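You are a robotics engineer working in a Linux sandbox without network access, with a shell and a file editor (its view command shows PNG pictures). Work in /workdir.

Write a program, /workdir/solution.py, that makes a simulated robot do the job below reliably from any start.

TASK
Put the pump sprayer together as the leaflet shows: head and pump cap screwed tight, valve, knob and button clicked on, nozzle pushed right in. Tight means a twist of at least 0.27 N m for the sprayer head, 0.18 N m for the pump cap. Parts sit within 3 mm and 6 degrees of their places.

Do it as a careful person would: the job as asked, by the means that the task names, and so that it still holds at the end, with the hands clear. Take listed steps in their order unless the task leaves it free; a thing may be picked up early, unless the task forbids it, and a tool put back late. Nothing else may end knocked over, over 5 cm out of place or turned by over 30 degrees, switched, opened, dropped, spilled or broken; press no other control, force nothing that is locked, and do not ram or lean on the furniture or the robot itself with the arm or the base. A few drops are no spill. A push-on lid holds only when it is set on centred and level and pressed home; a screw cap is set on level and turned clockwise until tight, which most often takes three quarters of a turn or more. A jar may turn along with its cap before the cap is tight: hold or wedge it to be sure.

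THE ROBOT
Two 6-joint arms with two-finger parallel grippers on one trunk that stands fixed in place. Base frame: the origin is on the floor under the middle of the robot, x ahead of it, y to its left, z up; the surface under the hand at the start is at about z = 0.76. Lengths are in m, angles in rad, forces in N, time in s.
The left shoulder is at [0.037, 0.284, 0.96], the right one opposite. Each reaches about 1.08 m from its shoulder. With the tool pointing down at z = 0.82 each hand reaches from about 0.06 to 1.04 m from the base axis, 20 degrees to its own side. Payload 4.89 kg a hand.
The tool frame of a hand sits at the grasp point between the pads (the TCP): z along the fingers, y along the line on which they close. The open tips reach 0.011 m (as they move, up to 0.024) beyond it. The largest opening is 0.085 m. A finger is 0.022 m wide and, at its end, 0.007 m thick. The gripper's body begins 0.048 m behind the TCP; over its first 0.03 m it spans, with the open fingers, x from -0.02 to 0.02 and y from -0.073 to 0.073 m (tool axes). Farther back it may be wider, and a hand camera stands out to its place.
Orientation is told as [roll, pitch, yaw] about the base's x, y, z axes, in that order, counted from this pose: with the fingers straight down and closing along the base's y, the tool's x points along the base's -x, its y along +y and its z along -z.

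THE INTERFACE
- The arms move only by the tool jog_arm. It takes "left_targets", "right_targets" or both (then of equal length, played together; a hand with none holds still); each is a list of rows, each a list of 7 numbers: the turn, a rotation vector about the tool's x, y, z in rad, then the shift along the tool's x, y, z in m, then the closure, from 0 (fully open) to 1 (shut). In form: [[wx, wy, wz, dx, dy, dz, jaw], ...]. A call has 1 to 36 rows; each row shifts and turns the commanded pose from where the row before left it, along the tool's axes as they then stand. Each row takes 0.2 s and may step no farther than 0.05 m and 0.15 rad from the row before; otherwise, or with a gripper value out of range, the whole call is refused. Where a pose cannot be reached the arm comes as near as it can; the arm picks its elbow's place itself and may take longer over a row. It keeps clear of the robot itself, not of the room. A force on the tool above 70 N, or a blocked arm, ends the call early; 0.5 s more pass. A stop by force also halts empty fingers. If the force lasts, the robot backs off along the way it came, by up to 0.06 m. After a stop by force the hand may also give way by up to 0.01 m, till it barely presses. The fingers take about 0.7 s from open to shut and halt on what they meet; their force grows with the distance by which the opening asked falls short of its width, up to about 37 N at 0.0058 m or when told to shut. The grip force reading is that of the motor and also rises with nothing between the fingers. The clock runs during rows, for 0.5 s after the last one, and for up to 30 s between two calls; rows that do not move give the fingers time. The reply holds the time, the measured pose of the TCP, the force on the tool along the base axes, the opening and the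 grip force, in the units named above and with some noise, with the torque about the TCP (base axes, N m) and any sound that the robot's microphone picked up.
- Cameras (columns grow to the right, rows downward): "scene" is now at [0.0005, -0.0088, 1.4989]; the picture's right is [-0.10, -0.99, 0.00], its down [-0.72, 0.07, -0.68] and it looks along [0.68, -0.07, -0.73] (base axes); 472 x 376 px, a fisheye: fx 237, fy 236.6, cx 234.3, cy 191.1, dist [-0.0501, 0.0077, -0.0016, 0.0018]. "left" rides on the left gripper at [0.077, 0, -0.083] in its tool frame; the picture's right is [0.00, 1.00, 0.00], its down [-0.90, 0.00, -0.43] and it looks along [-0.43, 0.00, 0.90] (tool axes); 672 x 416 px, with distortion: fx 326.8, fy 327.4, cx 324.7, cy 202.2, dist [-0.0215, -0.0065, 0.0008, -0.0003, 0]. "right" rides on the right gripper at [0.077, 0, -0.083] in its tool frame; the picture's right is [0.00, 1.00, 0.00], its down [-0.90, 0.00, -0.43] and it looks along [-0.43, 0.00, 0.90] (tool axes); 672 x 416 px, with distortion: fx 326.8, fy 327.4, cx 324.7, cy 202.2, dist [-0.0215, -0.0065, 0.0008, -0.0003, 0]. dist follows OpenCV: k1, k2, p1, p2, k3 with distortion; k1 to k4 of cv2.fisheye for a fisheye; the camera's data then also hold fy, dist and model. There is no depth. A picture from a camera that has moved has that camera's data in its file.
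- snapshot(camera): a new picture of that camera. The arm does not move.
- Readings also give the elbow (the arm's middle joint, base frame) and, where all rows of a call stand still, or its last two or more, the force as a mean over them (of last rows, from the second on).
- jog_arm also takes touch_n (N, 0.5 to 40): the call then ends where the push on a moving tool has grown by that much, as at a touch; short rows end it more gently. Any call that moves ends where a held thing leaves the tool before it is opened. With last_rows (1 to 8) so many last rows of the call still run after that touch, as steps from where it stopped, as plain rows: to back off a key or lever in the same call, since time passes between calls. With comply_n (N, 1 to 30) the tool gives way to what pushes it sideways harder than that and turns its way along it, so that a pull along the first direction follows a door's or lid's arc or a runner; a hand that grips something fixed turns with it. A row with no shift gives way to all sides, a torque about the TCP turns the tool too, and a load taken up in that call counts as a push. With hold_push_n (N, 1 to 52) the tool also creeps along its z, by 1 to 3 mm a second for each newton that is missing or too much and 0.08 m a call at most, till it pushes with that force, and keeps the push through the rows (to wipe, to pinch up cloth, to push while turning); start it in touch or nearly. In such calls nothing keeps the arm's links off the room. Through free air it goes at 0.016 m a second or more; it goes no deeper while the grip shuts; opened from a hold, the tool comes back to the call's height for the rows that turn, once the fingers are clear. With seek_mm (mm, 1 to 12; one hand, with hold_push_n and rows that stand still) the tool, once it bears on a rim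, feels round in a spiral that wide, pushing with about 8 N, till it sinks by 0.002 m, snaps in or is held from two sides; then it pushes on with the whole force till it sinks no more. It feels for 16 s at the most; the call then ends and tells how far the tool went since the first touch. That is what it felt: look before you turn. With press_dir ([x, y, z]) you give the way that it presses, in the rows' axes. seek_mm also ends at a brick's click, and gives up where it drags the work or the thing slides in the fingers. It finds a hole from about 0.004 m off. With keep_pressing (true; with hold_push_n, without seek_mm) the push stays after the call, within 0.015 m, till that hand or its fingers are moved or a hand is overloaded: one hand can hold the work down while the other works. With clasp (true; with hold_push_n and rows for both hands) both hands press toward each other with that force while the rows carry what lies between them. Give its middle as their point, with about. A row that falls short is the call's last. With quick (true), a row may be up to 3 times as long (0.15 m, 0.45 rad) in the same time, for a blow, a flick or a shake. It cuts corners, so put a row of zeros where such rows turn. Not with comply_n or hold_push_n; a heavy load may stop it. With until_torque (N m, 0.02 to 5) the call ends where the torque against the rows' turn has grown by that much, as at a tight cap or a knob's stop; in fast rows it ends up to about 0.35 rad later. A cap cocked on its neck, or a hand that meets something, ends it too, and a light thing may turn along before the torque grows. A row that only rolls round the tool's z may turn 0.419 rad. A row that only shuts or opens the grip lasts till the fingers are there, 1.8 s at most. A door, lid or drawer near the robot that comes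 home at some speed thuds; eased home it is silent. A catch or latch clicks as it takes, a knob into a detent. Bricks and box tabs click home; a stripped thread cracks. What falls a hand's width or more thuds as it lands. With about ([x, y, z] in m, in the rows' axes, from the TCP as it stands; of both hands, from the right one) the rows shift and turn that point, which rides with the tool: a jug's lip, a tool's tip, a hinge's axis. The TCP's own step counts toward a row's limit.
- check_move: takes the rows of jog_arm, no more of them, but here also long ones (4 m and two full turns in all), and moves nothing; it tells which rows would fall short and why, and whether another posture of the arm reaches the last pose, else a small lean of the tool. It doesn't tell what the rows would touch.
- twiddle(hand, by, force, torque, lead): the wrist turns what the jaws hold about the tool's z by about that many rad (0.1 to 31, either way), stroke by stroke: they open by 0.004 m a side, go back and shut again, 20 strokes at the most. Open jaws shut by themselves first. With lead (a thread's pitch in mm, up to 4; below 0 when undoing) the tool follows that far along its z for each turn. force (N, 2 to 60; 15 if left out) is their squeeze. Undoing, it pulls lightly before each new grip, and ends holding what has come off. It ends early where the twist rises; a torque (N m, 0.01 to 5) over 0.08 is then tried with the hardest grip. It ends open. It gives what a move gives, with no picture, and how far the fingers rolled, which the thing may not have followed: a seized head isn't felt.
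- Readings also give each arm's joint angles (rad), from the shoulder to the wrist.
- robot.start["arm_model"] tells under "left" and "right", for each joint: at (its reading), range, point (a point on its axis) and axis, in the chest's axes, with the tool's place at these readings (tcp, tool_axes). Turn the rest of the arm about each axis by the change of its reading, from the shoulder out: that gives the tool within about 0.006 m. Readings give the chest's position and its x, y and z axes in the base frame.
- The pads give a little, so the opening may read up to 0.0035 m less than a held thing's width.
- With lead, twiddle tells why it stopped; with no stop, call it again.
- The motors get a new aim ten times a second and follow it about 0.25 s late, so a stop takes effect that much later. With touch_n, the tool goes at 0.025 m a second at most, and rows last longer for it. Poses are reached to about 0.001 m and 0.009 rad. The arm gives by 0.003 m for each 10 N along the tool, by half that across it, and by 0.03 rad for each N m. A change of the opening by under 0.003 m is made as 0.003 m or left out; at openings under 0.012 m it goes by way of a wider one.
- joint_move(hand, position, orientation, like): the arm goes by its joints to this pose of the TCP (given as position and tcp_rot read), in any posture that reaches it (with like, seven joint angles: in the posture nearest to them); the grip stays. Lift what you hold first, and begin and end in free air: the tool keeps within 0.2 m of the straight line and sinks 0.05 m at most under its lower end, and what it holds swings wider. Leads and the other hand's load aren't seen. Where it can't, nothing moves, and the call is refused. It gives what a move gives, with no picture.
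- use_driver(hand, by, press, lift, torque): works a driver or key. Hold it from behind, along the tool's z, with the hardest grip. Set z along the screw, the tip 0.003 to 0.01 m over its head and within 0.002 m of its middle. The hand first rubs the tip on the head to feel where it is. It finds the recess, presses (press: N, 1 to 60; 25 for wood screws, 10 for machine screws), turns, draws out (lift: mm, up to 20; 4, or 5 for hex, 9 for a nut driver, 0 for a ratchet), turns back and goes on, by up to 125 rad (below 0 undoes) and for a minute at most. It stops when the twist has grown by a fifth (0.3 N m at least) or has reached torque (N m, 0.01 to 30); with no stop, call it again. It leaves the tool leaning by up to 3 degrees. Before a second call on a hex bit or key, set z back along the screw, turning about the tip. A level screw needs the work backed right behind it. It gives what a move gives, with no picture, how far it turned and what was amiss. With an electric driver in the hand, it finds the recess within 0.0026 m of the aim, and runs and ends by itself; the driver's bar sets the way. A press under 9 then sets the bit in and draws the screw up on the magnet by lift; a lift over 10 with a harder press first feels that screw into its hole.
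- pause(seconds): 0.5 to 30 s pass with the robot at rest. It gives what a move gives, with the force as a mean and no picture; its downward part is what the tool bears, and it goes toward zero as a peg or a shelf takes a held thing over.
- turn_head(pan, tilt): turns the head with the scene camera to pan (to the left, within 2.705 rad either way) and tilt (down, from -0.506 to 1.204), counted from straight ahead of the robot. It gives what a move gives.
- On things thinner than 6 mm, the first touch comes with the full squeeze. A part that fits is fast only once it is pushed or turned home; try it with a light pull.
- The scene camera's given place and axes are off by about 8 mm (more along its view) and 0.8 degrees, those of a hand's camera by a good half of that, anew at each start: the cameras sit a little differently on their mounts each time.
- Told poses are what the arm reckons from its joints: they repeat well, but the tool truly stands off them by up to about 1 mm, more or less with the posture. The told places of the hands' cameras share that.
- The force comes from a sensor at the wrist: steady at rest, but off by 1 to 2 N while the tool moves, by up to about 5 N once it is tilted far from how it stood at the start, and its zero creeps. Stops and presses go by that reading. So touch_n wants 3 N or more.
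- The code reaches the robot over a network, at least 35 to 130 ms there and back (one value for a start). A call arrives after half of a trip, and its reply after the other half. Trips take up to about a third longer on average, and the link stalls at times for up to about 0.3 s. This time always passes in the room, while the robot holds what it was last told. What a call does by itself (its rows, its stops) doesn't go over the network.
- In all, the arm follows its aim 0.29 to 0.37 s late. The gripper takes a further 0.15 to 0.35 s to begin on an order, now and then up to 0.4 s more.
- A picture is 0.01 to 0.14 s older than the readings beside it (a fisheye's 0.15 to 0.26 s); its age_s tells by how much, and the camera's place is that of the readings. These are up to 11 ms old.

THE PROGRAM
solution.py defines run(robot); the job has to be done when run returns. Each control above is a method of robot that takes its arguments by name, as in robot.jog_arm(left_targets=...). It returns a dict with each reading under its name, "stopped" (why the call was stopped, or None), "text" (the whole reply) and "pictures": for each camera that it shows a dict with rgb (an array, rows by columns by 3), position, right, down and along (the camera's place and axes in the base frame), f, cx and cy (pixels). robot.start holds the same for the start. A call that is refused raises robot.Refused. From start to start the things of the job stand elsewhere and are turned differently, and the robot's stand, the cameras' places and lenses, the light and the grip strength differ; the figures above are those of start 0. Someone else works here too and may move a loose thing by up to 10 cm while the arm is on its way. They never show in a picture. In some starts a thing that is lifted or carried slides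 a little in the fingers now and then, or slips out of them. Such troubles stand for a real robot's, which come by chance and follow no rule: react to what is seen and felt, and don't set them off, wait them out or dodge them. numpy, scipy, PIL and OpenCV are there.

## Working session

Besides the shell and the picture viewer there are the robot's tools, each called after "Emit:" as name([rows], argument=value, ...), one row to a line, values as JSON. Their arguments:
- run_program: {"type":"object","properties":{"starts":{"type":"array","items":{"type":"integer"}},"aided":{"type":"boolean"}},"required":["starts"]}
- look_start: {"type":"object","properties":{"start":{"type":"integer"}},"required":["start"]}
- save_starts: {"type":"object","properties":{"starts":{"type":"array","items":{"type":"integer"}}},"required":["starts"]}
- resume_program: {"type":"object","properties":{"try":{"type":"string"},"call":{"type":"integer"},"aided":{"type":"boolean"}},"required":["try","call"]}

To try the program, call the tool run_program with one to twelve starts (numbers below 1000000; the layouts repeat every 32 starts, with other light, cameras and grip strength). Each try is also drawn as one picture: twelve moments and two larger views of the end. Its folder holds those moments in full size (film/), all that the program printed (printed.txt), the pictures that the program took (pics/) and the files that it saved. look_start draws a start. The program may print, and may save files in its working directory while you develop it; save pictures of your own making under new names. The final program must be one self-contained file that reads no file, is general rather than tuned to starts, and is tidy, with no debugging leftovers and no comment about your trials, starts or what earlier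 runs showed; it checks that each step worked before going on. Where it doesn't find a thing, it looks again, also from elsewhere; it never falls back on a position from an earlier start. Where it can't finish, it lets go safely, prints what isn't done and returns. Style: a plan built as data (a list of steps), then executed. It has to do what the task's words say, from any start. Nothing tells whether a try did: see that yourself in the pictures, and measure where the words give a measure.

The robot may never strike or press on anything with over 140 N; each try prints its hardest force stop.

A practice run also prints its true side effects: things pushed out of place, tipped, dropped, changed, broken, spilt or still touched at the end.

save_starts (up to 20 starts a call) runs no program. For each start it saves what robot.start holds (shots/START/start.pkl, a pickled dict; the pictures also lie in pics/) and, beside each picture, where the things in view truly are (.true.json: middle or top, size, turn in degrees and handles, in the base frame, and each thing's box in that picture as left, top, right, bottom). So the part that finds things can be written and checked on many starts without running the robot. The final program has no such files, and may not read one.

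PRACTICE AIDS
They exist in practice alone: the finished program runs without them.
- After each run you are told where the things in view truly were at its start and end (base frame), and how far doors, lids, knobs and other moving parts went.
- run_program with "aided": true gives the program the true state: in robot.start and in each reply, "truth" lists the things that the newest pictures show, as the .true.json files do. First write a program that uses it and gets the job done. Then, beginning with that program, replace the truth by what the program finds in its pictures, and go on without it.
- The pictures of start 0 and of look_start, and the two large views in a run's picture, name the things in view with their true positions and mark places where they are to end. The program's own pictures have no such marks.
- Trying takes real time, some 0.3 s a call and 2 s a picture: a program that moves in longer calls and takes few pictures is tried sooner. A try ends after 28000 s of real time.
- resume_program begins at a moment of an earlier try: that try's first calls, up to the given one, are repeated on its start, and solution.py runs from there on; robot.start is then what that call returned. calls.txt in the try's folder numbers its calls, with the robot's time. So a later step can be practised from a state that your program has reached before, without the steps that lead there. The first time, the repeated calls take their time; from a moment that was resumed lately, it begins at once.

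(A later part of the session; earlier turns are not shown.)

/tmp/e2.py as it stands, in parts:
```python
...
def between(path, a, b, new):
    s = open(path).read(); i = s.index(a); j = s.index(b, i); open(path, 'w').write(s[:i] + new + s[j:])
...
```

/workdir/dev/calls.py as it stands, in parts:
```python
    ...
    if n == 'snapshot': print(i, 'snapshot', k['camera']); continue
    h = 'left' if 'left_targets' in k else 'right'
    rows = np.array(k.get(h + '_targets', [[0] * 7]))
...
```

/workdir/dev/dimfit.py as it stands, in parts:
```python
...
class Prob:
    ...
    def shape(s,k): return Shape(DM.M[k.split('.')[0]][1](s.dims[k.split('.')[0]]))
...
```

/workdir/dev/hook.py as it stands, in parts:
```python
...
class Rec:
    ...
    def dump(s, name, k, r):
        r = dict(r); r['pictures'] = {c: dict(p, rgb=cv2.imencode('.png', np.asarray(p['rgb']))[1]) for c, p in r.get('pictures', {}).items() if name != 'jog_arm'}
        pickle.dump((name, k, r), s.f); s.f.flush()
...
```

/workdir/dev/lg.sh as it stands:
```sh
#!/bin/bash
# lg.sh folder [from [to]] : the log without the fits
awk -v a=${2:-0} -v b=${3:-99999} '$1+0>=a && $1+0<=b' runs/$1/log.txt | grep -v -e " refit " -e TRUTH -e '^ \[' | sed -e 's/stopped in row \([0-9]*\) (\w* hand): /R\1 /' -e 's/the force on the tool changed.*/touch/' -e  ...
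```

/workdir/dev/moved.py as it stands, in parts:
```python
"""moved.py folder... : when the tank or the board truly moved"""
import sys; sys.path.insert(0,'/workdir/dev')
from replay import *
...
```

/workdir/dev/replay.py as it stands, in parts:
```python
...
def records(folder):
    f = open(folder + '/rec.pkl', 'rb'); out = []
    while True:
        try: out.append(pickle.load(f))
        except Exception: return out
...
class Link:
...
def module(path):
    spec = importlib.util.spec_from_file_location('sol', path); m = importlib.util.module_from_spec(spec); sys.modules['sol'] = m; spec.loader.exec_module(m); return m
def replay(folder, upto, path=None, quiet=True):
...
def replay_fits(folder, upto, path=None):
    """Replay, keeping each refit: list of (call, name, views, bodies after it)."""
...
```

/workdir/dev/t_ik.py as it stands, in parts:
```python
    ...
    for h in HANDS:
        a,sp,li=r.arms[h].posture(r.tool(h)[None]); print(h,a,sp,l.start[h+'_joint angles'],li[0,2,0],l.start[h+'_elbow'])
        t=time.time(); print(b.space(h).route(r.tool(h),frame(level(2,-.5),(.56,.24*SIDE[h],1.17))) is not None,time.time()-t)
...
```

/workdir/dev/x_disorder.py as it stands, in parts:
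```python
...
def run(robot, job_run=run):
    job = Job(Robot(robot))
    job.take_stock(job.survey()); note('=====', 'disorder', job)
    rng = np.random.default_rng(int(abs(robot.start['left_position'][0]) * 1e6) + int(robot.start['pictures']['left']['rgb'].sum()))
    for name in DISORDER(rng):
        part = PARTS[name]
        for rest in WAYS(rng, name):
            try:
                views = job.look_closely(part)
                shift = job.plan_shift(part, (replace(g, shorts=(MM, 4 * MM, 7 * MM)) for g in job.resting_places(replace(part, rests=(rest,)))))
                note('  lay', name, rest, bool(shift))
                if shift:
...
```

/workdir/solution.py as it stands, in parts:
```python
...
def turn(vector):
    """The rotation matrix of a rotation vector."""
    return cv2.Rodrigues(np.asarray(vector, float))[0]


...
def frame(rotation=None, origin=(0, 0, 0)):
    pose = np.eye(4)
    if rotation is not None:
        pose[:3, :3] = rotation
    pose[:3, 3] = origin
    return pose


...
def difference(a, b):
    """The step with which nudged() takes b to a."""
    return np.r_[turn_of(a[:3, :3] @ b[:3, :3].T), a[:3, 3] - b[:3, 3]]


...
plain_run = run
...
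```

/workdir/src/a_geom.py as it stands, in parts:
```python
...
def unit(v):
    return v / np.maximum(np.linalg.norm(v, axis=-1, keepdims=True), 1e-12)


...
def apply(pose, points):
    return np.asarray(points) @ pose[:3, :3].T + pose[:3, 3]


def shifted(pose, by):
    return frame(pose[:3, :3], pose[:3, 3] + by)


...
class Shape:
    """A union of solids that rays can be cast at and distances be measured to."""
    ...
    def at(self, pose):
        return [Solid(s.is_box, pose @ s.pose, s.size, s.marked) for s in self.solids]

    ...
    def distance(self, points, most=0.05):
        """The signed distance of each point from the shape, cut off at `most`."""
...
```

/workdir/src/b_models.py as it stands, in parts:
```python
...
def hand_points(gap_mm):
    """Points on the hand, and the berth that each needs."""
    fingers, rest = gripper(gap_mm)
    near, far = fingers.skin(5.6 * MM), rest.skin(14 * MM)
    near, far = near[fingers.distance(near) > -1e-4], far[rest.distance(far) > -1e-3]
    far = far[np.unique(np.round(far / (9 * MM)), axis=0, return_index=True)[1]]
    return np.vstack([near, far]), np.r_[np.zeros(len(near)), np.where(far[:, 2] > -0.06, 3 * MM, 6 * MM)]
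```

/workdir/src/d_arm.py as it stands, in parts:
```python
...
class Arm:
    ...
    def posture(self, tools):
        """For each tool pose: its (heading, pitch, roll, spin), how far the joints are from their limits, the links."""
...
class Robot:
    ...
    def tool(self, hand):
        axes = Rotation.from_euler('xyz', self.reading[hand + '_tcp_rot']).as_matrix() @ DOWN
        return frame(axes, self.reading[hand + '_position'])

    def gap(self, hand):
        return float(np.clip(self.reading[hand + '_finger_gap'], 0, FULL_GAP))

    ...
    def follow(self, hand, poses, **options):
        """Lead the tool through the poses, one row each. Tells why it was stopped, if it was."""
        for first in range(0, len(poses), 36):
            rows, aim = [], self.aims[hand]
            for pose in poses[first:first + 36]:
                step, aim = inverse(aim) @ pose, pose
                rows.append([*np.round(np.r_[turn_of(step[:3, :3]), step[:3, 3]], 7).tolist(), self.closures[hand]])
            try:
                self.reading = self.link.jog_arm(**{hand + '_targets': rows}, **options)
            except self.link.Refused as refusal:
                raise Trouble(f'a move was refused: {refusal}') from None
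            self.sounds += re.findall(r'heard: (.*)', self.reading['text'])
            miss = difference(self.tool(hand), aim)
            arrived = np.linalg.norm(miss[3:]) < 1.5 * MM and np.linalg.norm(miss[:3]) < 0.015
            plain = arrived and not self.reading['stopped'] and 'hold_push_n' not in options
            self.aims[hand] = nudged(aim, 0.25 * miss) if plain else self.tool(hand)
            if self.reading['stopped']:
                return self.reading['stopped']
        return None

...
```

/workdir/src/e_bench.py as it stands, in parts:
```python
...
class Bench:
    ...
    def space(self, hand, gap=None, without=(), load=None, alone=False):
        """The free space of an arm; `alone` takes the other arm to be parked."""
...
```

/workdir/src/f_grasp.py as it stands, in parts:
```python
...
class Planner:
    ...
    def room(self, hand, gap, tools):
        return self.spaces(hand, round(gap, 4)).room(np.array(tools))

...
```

```bash
cd /workdir; cat > /tmp/v6.py <<'E'
import sys; sys.path.insert(0,'/workdir/dev')
from replay import *
s,n=sys.argv[1],int(sys.argv[2])
rec=records('/workdir/runs/031_start'+s)
m, job, link = replay('/workdir/runs/031_start'+s, n)
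for i in range(n-3,n+2):
    nm,k,r=rec[i]
    if nm=='jog_arm':
        h='left' if 'left_targets' in k else 'right'
        print(i,h,len(k[h+'_targets']),np.array(r[h+'_position'])*1e3,np.round(r[h+'_tcp_rot'],2).tolist(),np.round(r[h+'_joint angles'],2).tolist(),r[h+'_finger_gap'],(r['stopped'] or '')[:60])
hand='right'; t=job.robot.aims[hand]; sp=job.space(hand); arm=sp.arm
print('room',sp.room(t[None])*1e3,'gap',job.robot.gap(hand),job.robot.closures, arm.posture(t[None])[:2])
for g in (0.03,0.036,0.06,0.085):
    pts,berth=m.hand_points(round(g*1e3)); P=m.apply(t,pts)
    print(g,{n:round(float((m.Shape(b.shape.at(b.pose)).distance(P,0.05)-berth).min()*1e3),1) for n,b in job.bodies.items() if not b.hand and n in('head','tank','valve','board','leaflet','room','knob','cap')})
for way in (-t[:3,2],m.Z,m.unit(m.Z-t[:3,2])):
    print(way,sp.room(arm.between(t,m.shifted(t,0.08*way),0.008))*1e3)
E
(timeout 570 python /tmp/v6.py 57 178 > /tmp/a.txt 2>&1 & timeout 570 python /tmp/v6.py 61 223 > /tmp/b.txt 2>&1; wait); cat /tmp/a.txt /tmp/b.txt; W=200 dev/lg.sh 031_start56 | grep -B6 -A8 "refused"
```

```text
screw the head tight: the head is not on its seat
175 right 4 [ 687.7 -122.2  915.5] [-0.0, 0.81, -0.14] [0.17, 1.07, 0.0, 0.52, 0.81, 1.36, 0.22] 0.0179 
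176 right 3 [ 688.4 -122.1  905.2] [-0.0, 0.8, -0.14] [0.17, 1.07, 0.0, 0.55, 0.84, 1.36, 0.22] 0.0179 stopped in row 3 (right hand): the force on the tool changed
177 right 3 [ 688.4 -122.1  905.1] [-0.0, 0.8, -0.14] [0.17, 1.07, 0.0, 0.55, 0.84, 1.35, 0.22] 0.0361 
178 right 4 [ 709.3 -124.8  926. ] [-0.0, 0.8, -0.14] [0.16, 1.2, 0.0, 0.23, 0.65, 1.36, 0.21] 0.0361 
179 left 16 [ 379.3  419.9 1119.9] [0.0, -0.0, -0.0] [-0.44, -0.5, 0.0, 2.0, 1.5, 1.57, -0.44] 0.0851 
room [4.8] gap 0.0361 {'left': 0.0, 'right': 0.0} (array([[ 0.2,  0.8,  0.2, -0.2]]), array([0.1]))
0.03 {'board': 44.0, 'tank': 23.0, 'room': 44.0, 'leaflet': 44.0, 'head': 5.0, 'knob': 44.0, 'valve': 44.0, 'cap': 44.0}
0.036 {'board': 44.0, 'tank': 20.9, 'room': 44.0, 'leaflet': 44.0, 'head': 5.4, 'knob': 44.0, 'valve': 44.0, 'cap': 44.0}
0.06 {'board': 44.0, 'tank': 15.0, 'room': 44.0, 'leaflet': 44.0, 'head': 8.2, 'knob': 44.0, 'valve': 44.0, 'cap': 44.0}
0.085 {'board': 44.0, 'tank': 13.7, 'room': 44.0, 'leaflet': 44.0, 'head': 4.8, 'knob': 44.0, 'valve': 44.0, 'cap': 44.0}
[ 0.7 -0.1  0.7] [    4.8 -1000.  -1000.  -1000.  -1000.  -1000.  -1000.  -1000.  -1000.  -1000.  -1000.  -1000. ]
[0. 0. 1.] [    4.8   -15.5 -1000.  -1000.  -1000.  -1000.  -1000.  -1000.  -1000.  -1000.  -1000. ]
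[ 0.4 -0.1  0.9] [    4.8 -1000.  -1000.  -1000.  -1000.  -1000.  -1000.  -1000.  -1000.  -1000.  -1000.  -1000. ]
screw the head tight: the head is not on its seat
220 right 4 [ 687.7 -173.2  918.2] [0.0, 0.8, -0.13] [0.11, 1.0, 0.0, 0.65, 0.86, 1.39, 0.17] 0.0181 
221 right 3 [ 687.6 -173.2  908.6] [0.01, 0.8, -0.13] [0.11, 1.0, 0.0, 0.67, 0.89, 1.39, 0.17] 0.0181 stopped in row 3 (right hand): the force on the tool changed
222 right 3 [ 687.6 -173.3  908.5] [0.01, 0.8, -0.13] [0.11, 1.0, 0.0, 0.67, 0.89, 1.39, 0.17] 0.0359 
223 right 4 [ 708.8 -176.9  929.7] [0.01, 0.8, -0.13] [0.1, 1.09, 0.0, 0.44, 0.75, 1.4, 0.16] 0.0359 
224 right 4 [ 709.1 -176.7  958.9] [0.01, 0.8, -0.13] [0.1, 1.1, 0.0, 0.35, 0.66, 1.4, 0.16] 0.0847 
room [3.8] gap 0.0359 {'left': 0.0, 'right': 0.0} (array([[ 0.1,  0.8,  0.2, -0.2]]), array([0.3]))
0.03 {'board': 44.0, 'tank': 23.9, 'room': 44.0, 'leaflet': 44.0, 'head': 3.3, 'knob': 44.0, 'valve': 44.0, 'cap': 44.0}
0.036 {'board': 44.0, 'tank': 21.8, 'room': 44.0, 'leaflet': 44.0, 'head': 3.7, 'knob': 44.0, 'valve': 44.0, 'cap': 44.0}
0.06 {'board': 44.0, 'tank': 16.2, 'room': 44.0, 'leaflet': 44.0, 'head': 6.7, 'knob': 44.0, 'valve': 44.0, 'cap': 44.0}
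0.085 {'board': 44.0, 'tank': 15.0, 'room': 44.0, 'leaflet': 44.0, 'head': 3.8, 'knob': 44.0, 'valve': 44.0, 'cap': 44.0}
[ 0.7 -0.1  0.7] [    3.8     8.5    13.4 -1000.  -1000.  -1000.  -1000.  -1000.  -1000.  -1000.  -1000. ]
[0. 0. 1.] [    3.8     4.1     8.1    12.5    17.     20.     20.     -1.2 -1000.  -1000.  -1000.  -1000. ]
[ 0.4 -0.1  0.9] [    3.8     6.2    10.9    15.2 -1000.  -1000.  -1000.  -1000.  -1000.  -1000.  -1000.  -1000. ]
 190 628 gripped head gap 54.0 [-0.1 0.1 0.1] [ 0.2 -0.3 -0.3] [ 0.1 0.1 -0.1] None
 192 630 in hand head [ 8.5 -0.4 -4.9 0.5 0.4 -0.2] 0.68
 194 640 in hand head [ 9.3 -1.5 -5.1 -1. -0.8 -1.2] 0.64
 200 654 measure head [-0.6 -3.4 0.9 -0.2 0.1 1. ] [ 0.1 -0.5 -0.3 0.5 -0.7 0.1]
 202 660 set on head [8.3 0.2 0.2] goal 7.5 [0.3 0.6 0.8] R3 touch
 208 672 inspect head [8.1 0.3 0.4]
 209 681 TROUBLE head a move was refused: row 1 steps farther than a row can; nothing moved | None []
 223 720 inspect head [7.9 0.2 0.1]
 228 739 wind 166 z 943.3 0.05 [-0.3 -1.9 5.1] None
 229 743 wind 87 z 942.3 0.03 [-1.5 -0.3 5.1] None
 229 743 twists [] [-1.5 -0.3 5.1] []
 237 772 wind 166 z 940.3 0.05 [0.6 0.8 3.5] None
 238 779 wind 144 z 938.9 0.04 [-0.7 -0.1 5.2] None
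 238 779 twists [] [-0.7 -0.1 5.2] []
 245 801 wind 87 z 938.2 0.07 [-0.7 -0.7 5.3] None
```

```bash
cd /workdir; cat > /tmp/v7.py <<'E'
import sys; sys.path.insert(0,'/workdir/dev')
from replay import *
m=module('/workdir/solution.py')
def tool(r,h): return m.frame(m.Rotation.from_euler('xyz', r[h+'_tcp_rot']).as_matrix() @ m.DOWN, r[h+'_position'])
for d in sys.argv[1:]:
  rec=records(d)
  for i in range(1,len(rec)):
    nm,k,r=rec[i]
    if nm=='jog_arm' and not r['stopped'] and 'hold_push_n' not in k:
        h='left' if 'left_targets' in k else 'right'
        prev=next(x[2] for x in rec[i-1::-1] if h+'_position' in x[2])
        aim=tool(prev,h)
        for row in k[h+'_targets']: aim=aim@m.frame(m.turn(row[:3]),row[3:6])
        miss=m.difference(tool(r,h),aim)
        if np.linalg.norm(miss[:3])>0.03 or np.linalg.norm(miss[3:])>0.004:
            print(d[5:],i,h,len(k[h+'_targets']),np.round(miss[:3],3).tolist(),miss[3:]*1e3,np.round(r[h+'_joint angles'],2).tolist(),[l[:90] for l in r['text'].split('\n') if 'short' in l or 'reach' in l])
E
timeout 570 python /tmp/v7.py runs/031_* runs/030_*  | cut -c1-260 | head -40
```

```text
031_start50 177 left 6 [0.015, 0.028, 0.0] [ 1.1  0.3 -9.9] [0.49, 0.82, 0.0, 2.09, 4.22, 1.54, -0.02] []
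031_start51 155 right 6 [-0.011, 0.034, 0.0] [ 0.2  0.1 -9.9] [0.46, 0.83, 0.0, 2.2, 4.35, 1.77, 0.05] []
031_start51 425 right 6 [-0.002, 0.013, -0.0] [  0.5   1.2 -11.6] [0.39, 0.56, 0.0, 2.14, 4.04, 1.65, 0.02] []
031_start51 460 left 6 [0.003, 0.035, 0.003] [  1.1   0.5 -11.2] [0.76, 0.97, 0.0, 1.57, 4.08, 2.23, 0.02] []
031_start51 469 right 5 [-0.001, 0.002, -0.002] [ 0.4  0.7 -9.6] [0.27, 0.5, 0.0, 1.31, 1.81, 1.57, -1.06] []
031_start53 176 right 6 [-0.009, 0.034, -0.0] [  1.3   0.9 -11. ] [0.23, 0.98, 0.0, 1.82, 4.37, 1.54, -0.0] []
031_start53 185 right 5 [0.003, 0.004, 0.0] [ -0.2   0.1 -11.8] [0.24, 0.78, 0.0, 0.97, 1.76, 1.57, 0.25] []
031_start54 78 right 36 [0.325, -0.115, -2.384] [-370.9 -649.9  274.8] [-0.75, -0.87, 0.0, 2.11, 1.24, 1.57, -0.75] ['right hand out of reach, approached as far as the arm can: row 4 (row 4: the arm would mee']
031_start54 192 right 6 [-0.007, 0.016, 0.0] [ 0.5 -0.  -7.7] [0.39, 0.77, 0.0, 2.14, 4.29, 1.46, -0.0] []
031_start54 515 right 6 [-0.008, 0.008, -0.0] [  0.6  -0.5 -14.2] [0.38, 0.31, 0.0, 1.68, 2.54, 1.49, -0.12] []
031_start54 562 right 6 [-0.007, 0.031, 0.008] [  1.1   0.4 -11.6] [0.4, 0.84, 0.0, 2.04, 4.47, 1.71, 0.0] []
031_start54 572 right 5 [-0.0, 0.009, 0.002] [ -0.3   0.4 -16.5] [0.34, 0.56, 0.0, 1.23, 1.78, 1.57, -0.96] []
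031_start54 602 left 3 [0.001, 0.001, -0.009] [ 0.2 -4.4 -1.7] [0.1, 0.81, 0.0, 2.02, 4.17, 0.9, 1.61] []
031_start55 195 left 6 [0.011, 0.028, 0.0] [  1.1   0.2 -10. ] [0.41, 0.83, 0.0, 1.97, 4.11, 1.78, 0.05] []
031_start55 205 left 5 [0.001, 0.004, 0.004] [ -0.6   0.9 -16.3] [0.32, 0.72, 0.0, 1.09, 1.81, 1.57, 0.32] []
031_start55 311 right 3 [0.049, -0.006, -0.021] [ 8.2  6.7 27.1] [0.33, 0.61, 0.0, 1.3, 2.06, 1.69, -0.48] []
031_start56 164 left 6 [0.008, 0.019, -0.0] [ 0.6 -0.  -8.5] [0.48, 0.88, 0.0, 1.84, 4.03, 1.66, 0.02] []
031_start56 209 left 36 [0.125, 0.044, -0.068] [-171.6  -64.9    0.2] [-0.56, -1.15, 0.0, 2.12, 1.0, 1.7, -0.63] ['left hand out of reach, approached as far as the arm can: row 27 (row 27: the arm would me']
031_start56 474 right 6 [-0.009, 0.022, 0.0] [  0.7   0.7 -14. ] [0.32, 0.65, 0.0, 1.9, 3.86, 1.6, 0.0] []
031_start56 484 right 5 [0.0, 0.011, -0.0] [  0.2  -0.3 -17.3] [0.3, 0.82, 0.0, 0.62, 1.43, 1.57, 0.03] []
031_start56 519 right 6 [-0.005, 0.011, -0.002] [ 1.7 -0.4 -8.2] [0.39, 0.92, 0.0, 1.76, 4.28, 1.97, -0.01] []
031_start57 151 right 6 [-0.011, 0.025, -0.002] [ 1.  -0.6 -9.3] [0.39, 0.78, 0.0, 2.25, 4.33, 1.61, 0.02] []
031_start57 180 right 6 [-0.0, -0.007, 0.001] [-34.1   4.1 -32.1] [0.16, 1.26, 0.0, 0.1, 0.59, 1.36, 0.21] ['right hand out of reach, approached as far as the arm can: row 2 (row 2: joint 3 at its en']
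031_start57 184 right 6 [-0.0, 0.0, 0.0] [-38.1   4.1 -37.2] [0.16, 1.29, 0.0, 0.05, 0.56, 1.36, 0.21] ['right hand out of reach, approached as far as the arm can: row 1 (row 1: joint 3 at its en']
031_start57 188 right 6 [-0.0, -0.001, -0.002] [-39.2   5.3 -36.4] [0.16, 1.3, 0.0, 0.02, 0.54, 1.36, 0.21] ['right hand out of reach, approached as far as the arm can: row 1 (row 1: joint 3 at its en']
031_start57 192 right 6 [0.001, -0.002, -0.002] [-38.1   3.8 -37.2] [0.16, 1.3, 0.0, 0.02, 0.54, 1.36, 0.21] ['right hand out of reach, approached as far as the arm can: row 1 (row 1: joint 3 at its en']
031_start57 196 right 6 [0.0, -0.005, -0.001] [-38.2   4.8 -37. ] [0.16, 1.29, 0.0, 0.02, 0.54, 1.36, 0.21] ['right hand out of reach, approached as far as the arm can: row 1 (row 1: joint 3 at its en']
031_start57 200 right 6 [0.001, -0.005, -0.002] [-37.8   5.  -37.2] [0.16, 1.29, 0.0, 0.02, 0.55, 1.36, 0.21] ['right hand out of reach, approached as far as the arm can: row 1 (row 1: joint 3 at its en']
031_start57 204 right 6 [0.001, -0.002, -0.001] [-38.3   4.4 -37.3] [0.16, 1.29, 0.0, 0.02, 0.54, 1.36, 0.21] ['right hand out of reach, approached as far as the arm can: row 1 (row 1: joint 3 at its en']
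031_start57 208 right 6 [0.002, -0.005, -0.003] [-37.6   4.7 -37.1] [0.16, 1.28, 0.0, 0.02, 0.55, 1.36, 0.21] ['right hand out of reach, approached as far as the arm can: row 1 (row 1: joint 3 at its en']
031_start57 212 right 6 [0.001, -0.004, -0.001] [-37.6   4.3 -37.3] [0.15, 1.28, 0.0, 0.02, 0.55, 1.36, 0.21] ['right hand out of reach, approached as far as the arm can: row 1 (row 1: joint 3 at its en']
031_start61 196 right 6 [-0.008, 0.027, 0.0] [ 0.6  0.2 -8.2] [0.32, 0.77, 0.0, 2.31, 4.39, 1.62, 0.02] []
031_start61 471 right 6 [0.001, 0.006, -0.0] [  0.4  -0.3 -10.5] [0.27, 0.5, 0.0, 2.24, 4.05, 1.54, 0.0] []
031_start61 536 right 6 [0.0, 0.0, 0.0] [-0.  -0.2 -8.1] [0.2, 0.44, 0.0, 1.37, 1.81, 1.57, -0.92] []
031_start62 230 right 6 [-0.01, 0.025, 0.001] [ 0.9 -0.2 -8.6] [0.51, 0.83, 0.0, 2.01, 4.15, 1.81, 0.06] []
031_start62 553 right 6 [-0.001, 0.015, -0.002] [  0.3   0.7 -12.6] [0.38, 0.63, 0.0, 1.96, 3.92, 1.55, 0.01] []
031_start62 600 right 6 [-0.009, 0.014, 0.004] [  0.7   0.8 -10.1] [0.5, 0.89, 0.0, 1.85, 4.33, 1.69, 0.0] []
031_start62 644 right 3 [-0.0, 0.009, 0.009] [-2.9  3.8 -0.9] [0.16, 0.84, 0.0, 1.81, 3.92, 1.13, -1.71] []
031_start63 169 right 6 [-0.011, 0.026, 0.001] [ 0.6 -0.1 -7.8] [0.44, 0.78, 0.0, 2.22, 4.32, 1.73, 0.06] []
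031_start63 179 right 5 [-0.005, 0.007, -0.004] [ -0.6  -0.3 -15.5] [0.37, 0.52, 0.0, 1.42, 1.93, 1.57, 0.38] []
```

```bash
cd /workdir; for s in 50 51 53 54 55 56 57 60 61 62 63; do echo "== $s"; awk '/  left /{printf "%s %s; ", $4, $NF} /===== click the valve/{exit}' runs/031_start$s/log.txt | sed -e 's/nozzle[^;]*;//;s/rod[^;]*;//;s/head[^;]*;//;s/barrel[^;]*;//'; echo; awk '/  left /{f=1} /===== click the valve/{exit} f&&/ lies /{printf "%s %s; ", $4, $NF}' runs/031_start$s/log.txt; echo; done; W=150 dev/lg.sh 031_start50 | grep -A22 "===== screw the pump" | head -30
```

```text
== 50
   knob -1.00; button -0.00; valve 0.01; cap -1.00;  
valve 90.0; cap 179.8; knob 179.9; button 90.0; 
== 51
   knob -0.00; button -0.00; valve 0.09; cap 0.00;  
valve 90.0; cap 90.0; knob 89.9; button 90.0; 
== 53
   knob -0.00; button -1.00; valve 0.00; cap -1.00;  
valve 90.0; cap 179.9; knob 89.9; button 179.9; 
== 54
   button -1.00; valve -0.00; cap 0.00;  knob 0.66; 
valve 90.0; cap 90.0; knob 49.2; button 179.9; 
== 55
   knob -1.00; button 0.03; cap 0.00;  valve -0.03; 
valve 90.0; cap 90.1; knob 179.9; button 90.0; 
== 56
   knob -1.00; button -0.00; valve -0.04; cap -1.00;  
valve 90.0; cap 179.8; knob 179.9; button 90.0; 
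== 57
   knob 0.00; button -0.01; valve 0.00; cap -0.00;  
valve 90.0; cap 90.2; knob 90.0; button 90.0; 
== 60
   knob -1.00; button -0.01; valve -0.02; cap -1.00;  
valve 90.0; cap 179.9; knob 179.8; button 90.0; 
== 61
   knob -1.00; button -1.00; valve -0.01;  cap 1.00; 
valve 90.0; cap 0.1; knob 179.9; button 180.0; 
== 62
   knob -1.00; button -1.00; valve -1.00; cap -1.00;  
valve 179.9; cap 0.1; knob 179.8; button 179.9; 
== 63
   knob -1.00; valve -0.02; cap 0.00;  button 1.00; 
valve 90.0; cap 90.1; knob 179.9; button 0.0; 
 328 941 ===== screw the pump cap tight
 332 951 lies cap [ 574.6 -249.4 768.1] tilt 0.1
 332 951 grasp cap right w 43+18 slant 0 lean 0 cost 0.81 short 6 1
 336 960 gripped cap gap 42.8 [ 0.2 0.1 -0.1] [ 0.6 0.8 -0.2] [1.4 0.4 0.4] None
 338 963 in hand cap [ 2.5 3.8 0. -0.4 0.6 -0.1] 0.59
 340 967 in hand cap [ 2.3 8.1 0.1 -0.7 0.7 0. ] 0.58
 346 981 measure cap [-21.1 6.7 0.5 0.7 -0.1 -0.5] [ 1.5 0.8 0.6 -0.1 -0.4 0.3]
 348 988 set on cap [18.4 0.4 0.2] goal 6.2 [ 0.7 -0.5 0.9] R7 touch
 349 1005 seek head pan, tilt: [-0.157, 0.979] None
 350 1007 set on cap [17.6 3.1 0.3] goal 6.2 [0.8 0.5 2.2] R2 touch
 351 1024 seek head pan, tilt: [-0.157, 0.979] None
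 352 1026 set on cap [17.9 6. 0.3] goal 6.2 [ 1.4 -0.6 2.4] R2 touch
 352 1026 TROUBLE cap the cap does not go on | R2 touch
 354 1027 in hand cap [-16.2 19.8 0.4 -0.3 0.6 -0.5] 0.60
 356 1032 in hand cap [-16.3 25.4 0.4 -0.7 0.5 -0.6] 0.61
 358 1034 in hand cap [-15.4 30.5 0.4 -0.9 0.5 -0.4] 0.60
 364 1046 measure cap [-22.5 8.5 1. 0.7 0.2 -0.6] [-1.2 -0.1 8.4 -0.4 0.4 -0.1]
 366 1053 set on cap [18.6 0.2 0.1] goal 6.2 [ 0. -0.4 1.6] R6 touch
 367 1070 seek head pan, tilt: [-0.157, 0.979] None
 368 1072 set on cap [18.8 3.1 0.3] goal 6.2 [0.5 0.3 1.7] R2 touch
 369 1089 seek head pan, tilt: [-0.157, 0.979] None
 370 1090 set on cap [18.6 1.6 0.3] goal 6.2 [0.5 0.3 2.1] R2 touch
 370 1090 TROUBLE cap the cap does not go on | R2 touch
```

```bash
cd /workdir; cat > /tmp/v8.py <<'E'
import sys; sys.path.insert(0,'/workdir/dev')
from replay import *
for s,i in (('54',78),('56',209)):
    rec=records('/workdir/runs/031_start'+s); print([l for l in rec[i][2]['text'].split('\n') if 'reach' in l])
E
python /tmp/v8.py; cat > dev/grab_looks.py <<'E'
"""collect the close looks at the cap of these runs into /tmp/looks_*.pkl"""
import sys; sys.path.insert(0,'/workdir/dev')
from replay import *
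import copy
for d in sys.argv[1:]:
    log=open(f'/workdir/runs/{d}/log.txt').read().splitlines()
    n=[int(l.split()[0]) for l in log if ' lies cap' in l][:7]
    m, job, fits = replay_fits(f'/workdir/runs/{d}', n[-1])
    out=[]
    for c in n:
        fs=[f for f in fits if f['call']==c and f['name']=='cap']
        if not fs: continue
        f=fs[-1]
        out.append(dict(run=d,call=c,bodies={k:(b.pose,b.colour,b.hand) for k,b in f['bodies'].items()},
            views=[dict(rgb=v.rgb.astype(np.uint8),told=v.told,focal=v.focal,middle=v.middle,dist=v.dist,hand=v.hand,tools=v.tools,mount=v.camera.mount,tint=v.camera.board_tint,solids=[(s.pose,) for s in []]) for v in f['views']],
            shares=[l for l in log if l.split()[0]==str(c) and 'refit cap' in l]))
    pickle.dump(out,open(f'/tmp/looks_{d}.pkl','wb'))
E
(timeout 570 python dev/grab_looks.py 031_start50 031_start56 031_start60 > /tmp/a.txt 2>&1 & timeout 570 python dev/grab_looks.py 031_start53 031_start62 > /tmp/b.txt 2>&1; wait); tail -3 /tmp/a.txt /tmp/b.txt | cut -c1-200; ls /tmp/looks*; for s in 50 53 56 60 62; do grep -B3 " lies cap" runs/031_start$s/log.txt | grep -E "lies|refit.*/.*/.*/" | cut -c1-130 | paste - - | head -6 | awk -v s=$s '{print s,$1,$6,$7,$8,$9,$NF}'; done
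```

```text
["right hand out of reach, approached as far as the arm can: row 4 (row 4: the arm would meet the robot's body; short by 0.018 m and 0.0 rad)"]
["left hand out of reach, approached as far as the arm can: row 27 (row 27: the arm would meet the robot's body; short by 0.025 m and 0.052 rad)"]
/tmp/looks_031_start50.pkl
/tmp/looks_031_start53.pkl
/tmp/looks_031_start56.pkl
50 30 0.76+0.06/244 0.76+0.02/244 0.44-0.02/350 0.76+0.02/244 0.1
50 45 0.74+0.04/467 0.39+0.02/417 0.33-0.02/575 0.74-0.00/467 90.1
50 127 0.68+0.02/364 0.66+0.02/260 0.68-0.02/364 0.68-0.02/364 179.8
50 332 0.65+0.02/380 0.67+0.02/275 0.65-0.02/380 0.65-0.02/380 0.1
50 401 0.62+0.06/246 0.62+0.02/245 0.66-0.02/370 0.62+0.02/246 0.0
50 433 0.66+0.06/276 0.66+0.02/276 0.66-0.02/382 0.66+0.02/276 0.1
53 26 0.78+0.06/246 0.78+0.02/246 0.46-0.02/351 0.78+0.02/246 0.1
53 41 0.73+0.04/468 0.41+0.02/415 0.35-0.02/575 0.73-0.00/468 90.0
53 125 0.70+0.02/349 0.64+0.02/252 0.70-0.02/348 0.69-0.02/349 179.9
53 347 0.63+0.02/381 0.65+0.02/274 0.64-0.02/381 0.63-0.02/381 0.1
53 416 0.64+0.06/244 0.64+0.02/244 0.66-0.02/351 0.64+0.02/244 0.1
53 449 0.64+0.06/278 0.65+0.02/278 0.67-0.02/382 0.64+0.02/278 0.0
56 30 0.79+0.06/246 0.79+0.02/246 0.46-0.02/352 0.79+0.02/246 0.1
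56 45 0.77+0.04/467 0.38+0.02/413 0.29-0.02/572 0.77-0.00/467 90.2
56 127 0.68+0.02/350 0.65+0.02/244 0.68-0.02/350 0.68-0.02/350 179.8
56 344 0.68+0.02/382 0.67+0.02/277 0.69-0.02/382 0.68-0.02/382 179.8
56 359 0.74+0.04/521 0.42+0.02/413 0.36-0.02/575 0.74-0.00/521 90.0
60 30 0.74+0.06/243 0.74+0.02/243 0.43-0.02/350 0.74+0.02/243 0.1
60 45 0.62+0.04/501 0.30+0.02/376 0.26-0.02/542 0.62-0.00/501 90.0
60 127 0.68+0.02/350 0.66+0.02/246 0.68-0.02/350 0.68-0.02/350 179.9
62 30 0.66+0.06/244 0.66+0.02/244 0.38-0.02/350 0.66+0.02/244 0.1
62 45 0.73+0.04/467 0.38+0.02/414 0.30-0.02/572 0.73-0.00/467 90.1
62 181 0.70+0.02/382 0.73+0.02/275 0.70-0.02/381 0.70-0.02/382 0.1
62 395 0.68+0.06/255 0.67+0.02/259 0.70-0.02/367 0.68+0.02/255 0.1
62 423 0.68+0.02/357 0.64+0.02/246 0.68-0.02/357 0.68-0.02/357 179.9
62 438 0.73+0.04/520 0.39+0.02/413 0.30-0.02/571 0.73-0.00/520 90.3bash: 23387 Killed                     timeout 570 python dev/grab_looks.py 031_start53 031_start62 > /tmp/b.txt 2>&1
tail: option used in invalid context -- 3
```

```bash
cd /workdir; sed -n 136,225p src/a_geom.py; cat > /tmp/m1.py <<'E'
import sys; sys.path.insert(0,'/workdir/dev')
from replay import *
import tracemalloc, functools, time, resource
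m=module(sys.argv[1]); link=Link('/workdir/runs/031_start58',27); m.note=lambda *w: None
peaks={}
def wrap(o,n):
    f=getattr(o,n)
    def g(*a,**k):
        tracemalloc.reset_peak(); c=tracemalloc.get_traced_memory()[0]; t=time.process_time(); r=f(*a,**k)
        p=peaks.setdefault(n,[0,0]); p[0]=max(p[0],(tracemalloc.get_traced_memory()[1]-c)/1e6); p[1]+=time.process_time()-t; return r
    setattr(o,n,g)
for n in ('guesses','colour_cloud','fit','find_board'): wrap(m,n)
tracemalloc.start()
try: m.plain_run(link)
except Stop: pass
print({k:np.round(v).tolist() for k,v in peaks.items()}, tracemalloc.get_traced_memory()[0]/1e6, resource.getrusage(0).ru_maxrss/1e3)
E
timeout 300 python /tmp/m1.py solution.py
```

```text
class Shape:
    """A union of solids that rays can be cast at and distances be measured to."""

    def __init__(self, solids):
        self.solids = solids
        self.is_box = np.array([s.is_box for s in solids], bool)
        self.marked = np.array([s.marked for s in solids], bool)
        self.size = np.array([s.size for s in solids], float).reshape(-1, 3)
        poses = np.array([s.pose for s in solids]).reshape(-1, 4, 4)
        self.axes, self.centre = poses[:, :3, :3], poses[:, :3, 3]
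        widest = self.size[:, :2].max(1)
        self.bound = np.where(self.is_box, np.linalg.norm(self.size, axis=1), np.hypot(widest, self.size[:, 2]))
        half = np.where(self.is_box[:, None], self.size, np.c_[widest, widest, self.size[:, 2]])
        self.extent = np.einsum('nij,nj->ni', np.abs(self.axes), half)
        self._creases = {}

    def hull(self):
        """Some points on the surface, enough to tell the shape's bulk."""
        return self.skin(4 * MM)

    @property
    def middle(self):
        return (self.hull.min(0) + self.hull.max(0)) / 2

    @property
    def length(self):
        return np.ptp(self.hull, axis=0).max()

    def at(self, pose):
        return [Solid(s.is_box, pose @ s.pose, s.size, s.marked) for s in self.solids]

    def local(self, index, vectors):
        return np.einsum('nij,ni->nj', self.axes[index], vectors)

    def outer(self, index, vectors):
        return np.einsum('nij,nj->ni', self.axes[index], vectors)

    def cast(self, eye, rays, shrink=0.0):
        """How far each unit ray goes before it meets the shape (inf if it misses)."""
        to = self.centre - eye
        along = rays @ to.T
        ray, index = np.nonzero((np.sum(to * to, 1) - along ** 2 < self.bound ** 2)
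                                & (along > -self.bound) & ~self.marked)
        start, way = self.local(index, -to[index]), self.local(index, rays[ray])
        way = np.where(np.abs(way) < 1e-9, 1e-9, way)
        size, is_box = self.size[index] - shrink, self.is_box[index]
        half = np.where(is_box[:, None], size, np.c_[np.ones((len(size), 2)), self.size[index, 2]])
        a, b = (-half - start) / way, (half - start) / way
        enter, leave = np.minimum(a, b).max(1), np.maximum(a, b).min(1)
        slope = (size[:, 1] - size[:, 0]) / (2 * half[:, 2])
        radius = size[:, :2].mean(1) + slope * start[:, 2]
        growth = slope * way[:, 2]
        qa = way[:, 0] ** 2 + way[:, 1] ** 2 - growth ** 2
        qa = np.where(np.abs(qa) < 1e-12, 1e-12, qa)
        qb = start[:, 0] * way[:, 0] + start[:, 1] * way[:, 1] - radius * growth
        square = qb ** 2 - qa * (start[:, 0] ** 2 + start[:, 1] ** 2 - radius ** 2)
        root = np.sqrt(np.maximum(square, 0))
        first, second = (-qb - root) / qa, (-qb + root) / qa
        first = np.where((qa < 0) & (growth < 0), -np.inf, first)
        second = np.where((qa < 0) & (growth > 0), np.inf, second)
        enter = np.where(is_box, enter, np.maximum(enter, first))
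        leave = np.where(is_box, leave, np.minimum(leave, second))
        met = (enter < leave) & (leave > 0) & (is_box | (square > 0))
        reach = np.full(len(rays), np.inf)
        np.minimum.at(reach, ray[met], enter[met])
        return reach

    def distance(self, points, most=0.05):
        """The signed distance of each point from the shape, cut off at `most`."""
        gap = np.full(len(points), most)
        near = np.nonzero(np.all((self.centre + self.extent + most > points.min(0))
                                 & (self.centre - self.extent - most < points.max(0)), 1) & ~self.marked)[0]
        inside = np.ones((len(points), len(near)), bool)
        for k in range(3):
            inside &= np.abs(points[:, k, None] - self.centre[near, k]) < self.extent[near, k] + most
        point, index = np.nonzero(inside)
        index = near[index]
        p, size = self.local(index, points[point] - self.centre[index]), self.size[index]
        over = np.abs(p) - size
        cone = ~self.is_box[index]
        slope = (size[cone, 1] - size[cone, 0]) / (2 * size[cone, 2])
        radius = size[cone, :2].mean(1) + slope * np.clip(p[cone, 2], -size[cone, 2], size[cone, 2])
        over[cone, 0] = (np.hypot(p[cone, 0], p[cone, 1]) - radius) / np.hypot(1, slope)
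        over[cone, 1] = -1
        np.minimum.at(gap, point, np.linalg.norm(np.maximum(over, 0), axis=1) + np.minimum(over.max(1), 0))
        return gap

    def surface(self, index, spots):
        """Points from their solids' own coordinates: -1..1 on a box; cosine, sine, -1..1 on a cone."""
{'find_board': [24.0, 0.0], 'fit': [19.0, 67.0], 'colour_cloud': [192.0, 17.0], 'guesses': [231.0, 5.0]} 1.247385 538.56
```

```bash
cd /workdir; for d in runs/031_*; do echo $d $(stat -c '%y' $d/solution.py | cut -c12-19) $(stat -c '%y' $d/log.txt | cut -c12-19) $(stat -c '%y' $d/film.png | cut -c12-19) $(grep -h "END real" $d/log.txt); done; grep -h "END real" runs/030_*/log.txt | awk '{printf "%s/%s ", $5,$8}'
```

```text
runs/031_start50 18:16:46 19:30:44 00:00:00 590 1821 END real 4437 s cpu 183
runs/031_start51 18:16:46 19:00:47 00:00:00 517 1470 END real 2640 s cpu 158
runs/031_start53 18:16:46 19:22:58 00:00:00 576 1800 END real 3971 s cpu 154
runs/031_start54 18:16:45 19:06:18 00:00:00 611 1729 END real 2973 s cpu 216
runs/031_start55 18:16:11 18:52:25 00:00:00 371 1254 END real 2174 s cpu 225
runs/031_start56 18:16:11 19:02:18 00:00:00 560 1577 END real 2767 s cpu 160
runs/031_start57 18:16:11 18:36:23 00:00:00 212 682 END real 1212 s cpu 241
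runs/031_start58 18:16:27 18:18:44 00:00:00
runs/031_start60 18:16:10 18:30:57 00:00:00 143 483 END real 886 s cpu 111
runs/031_start61 18:16:27 19:01:44 00:00:00 575 1608 END real 2716 s cpu 175
runs/031_start62 18:16:27 19:10:49 00:00:00 653 1873 END real 3262 s cpu 239
runs/031_start63 18:16:26 19:03:28 00:00:00 556 1577 END real 2821 s cpu 180
1643/89 1667/126 1704/99 1830/141 1552/97 1730/176 1612/92 1515/81 2253/116 1834/124 1447/81 1732/208 
```

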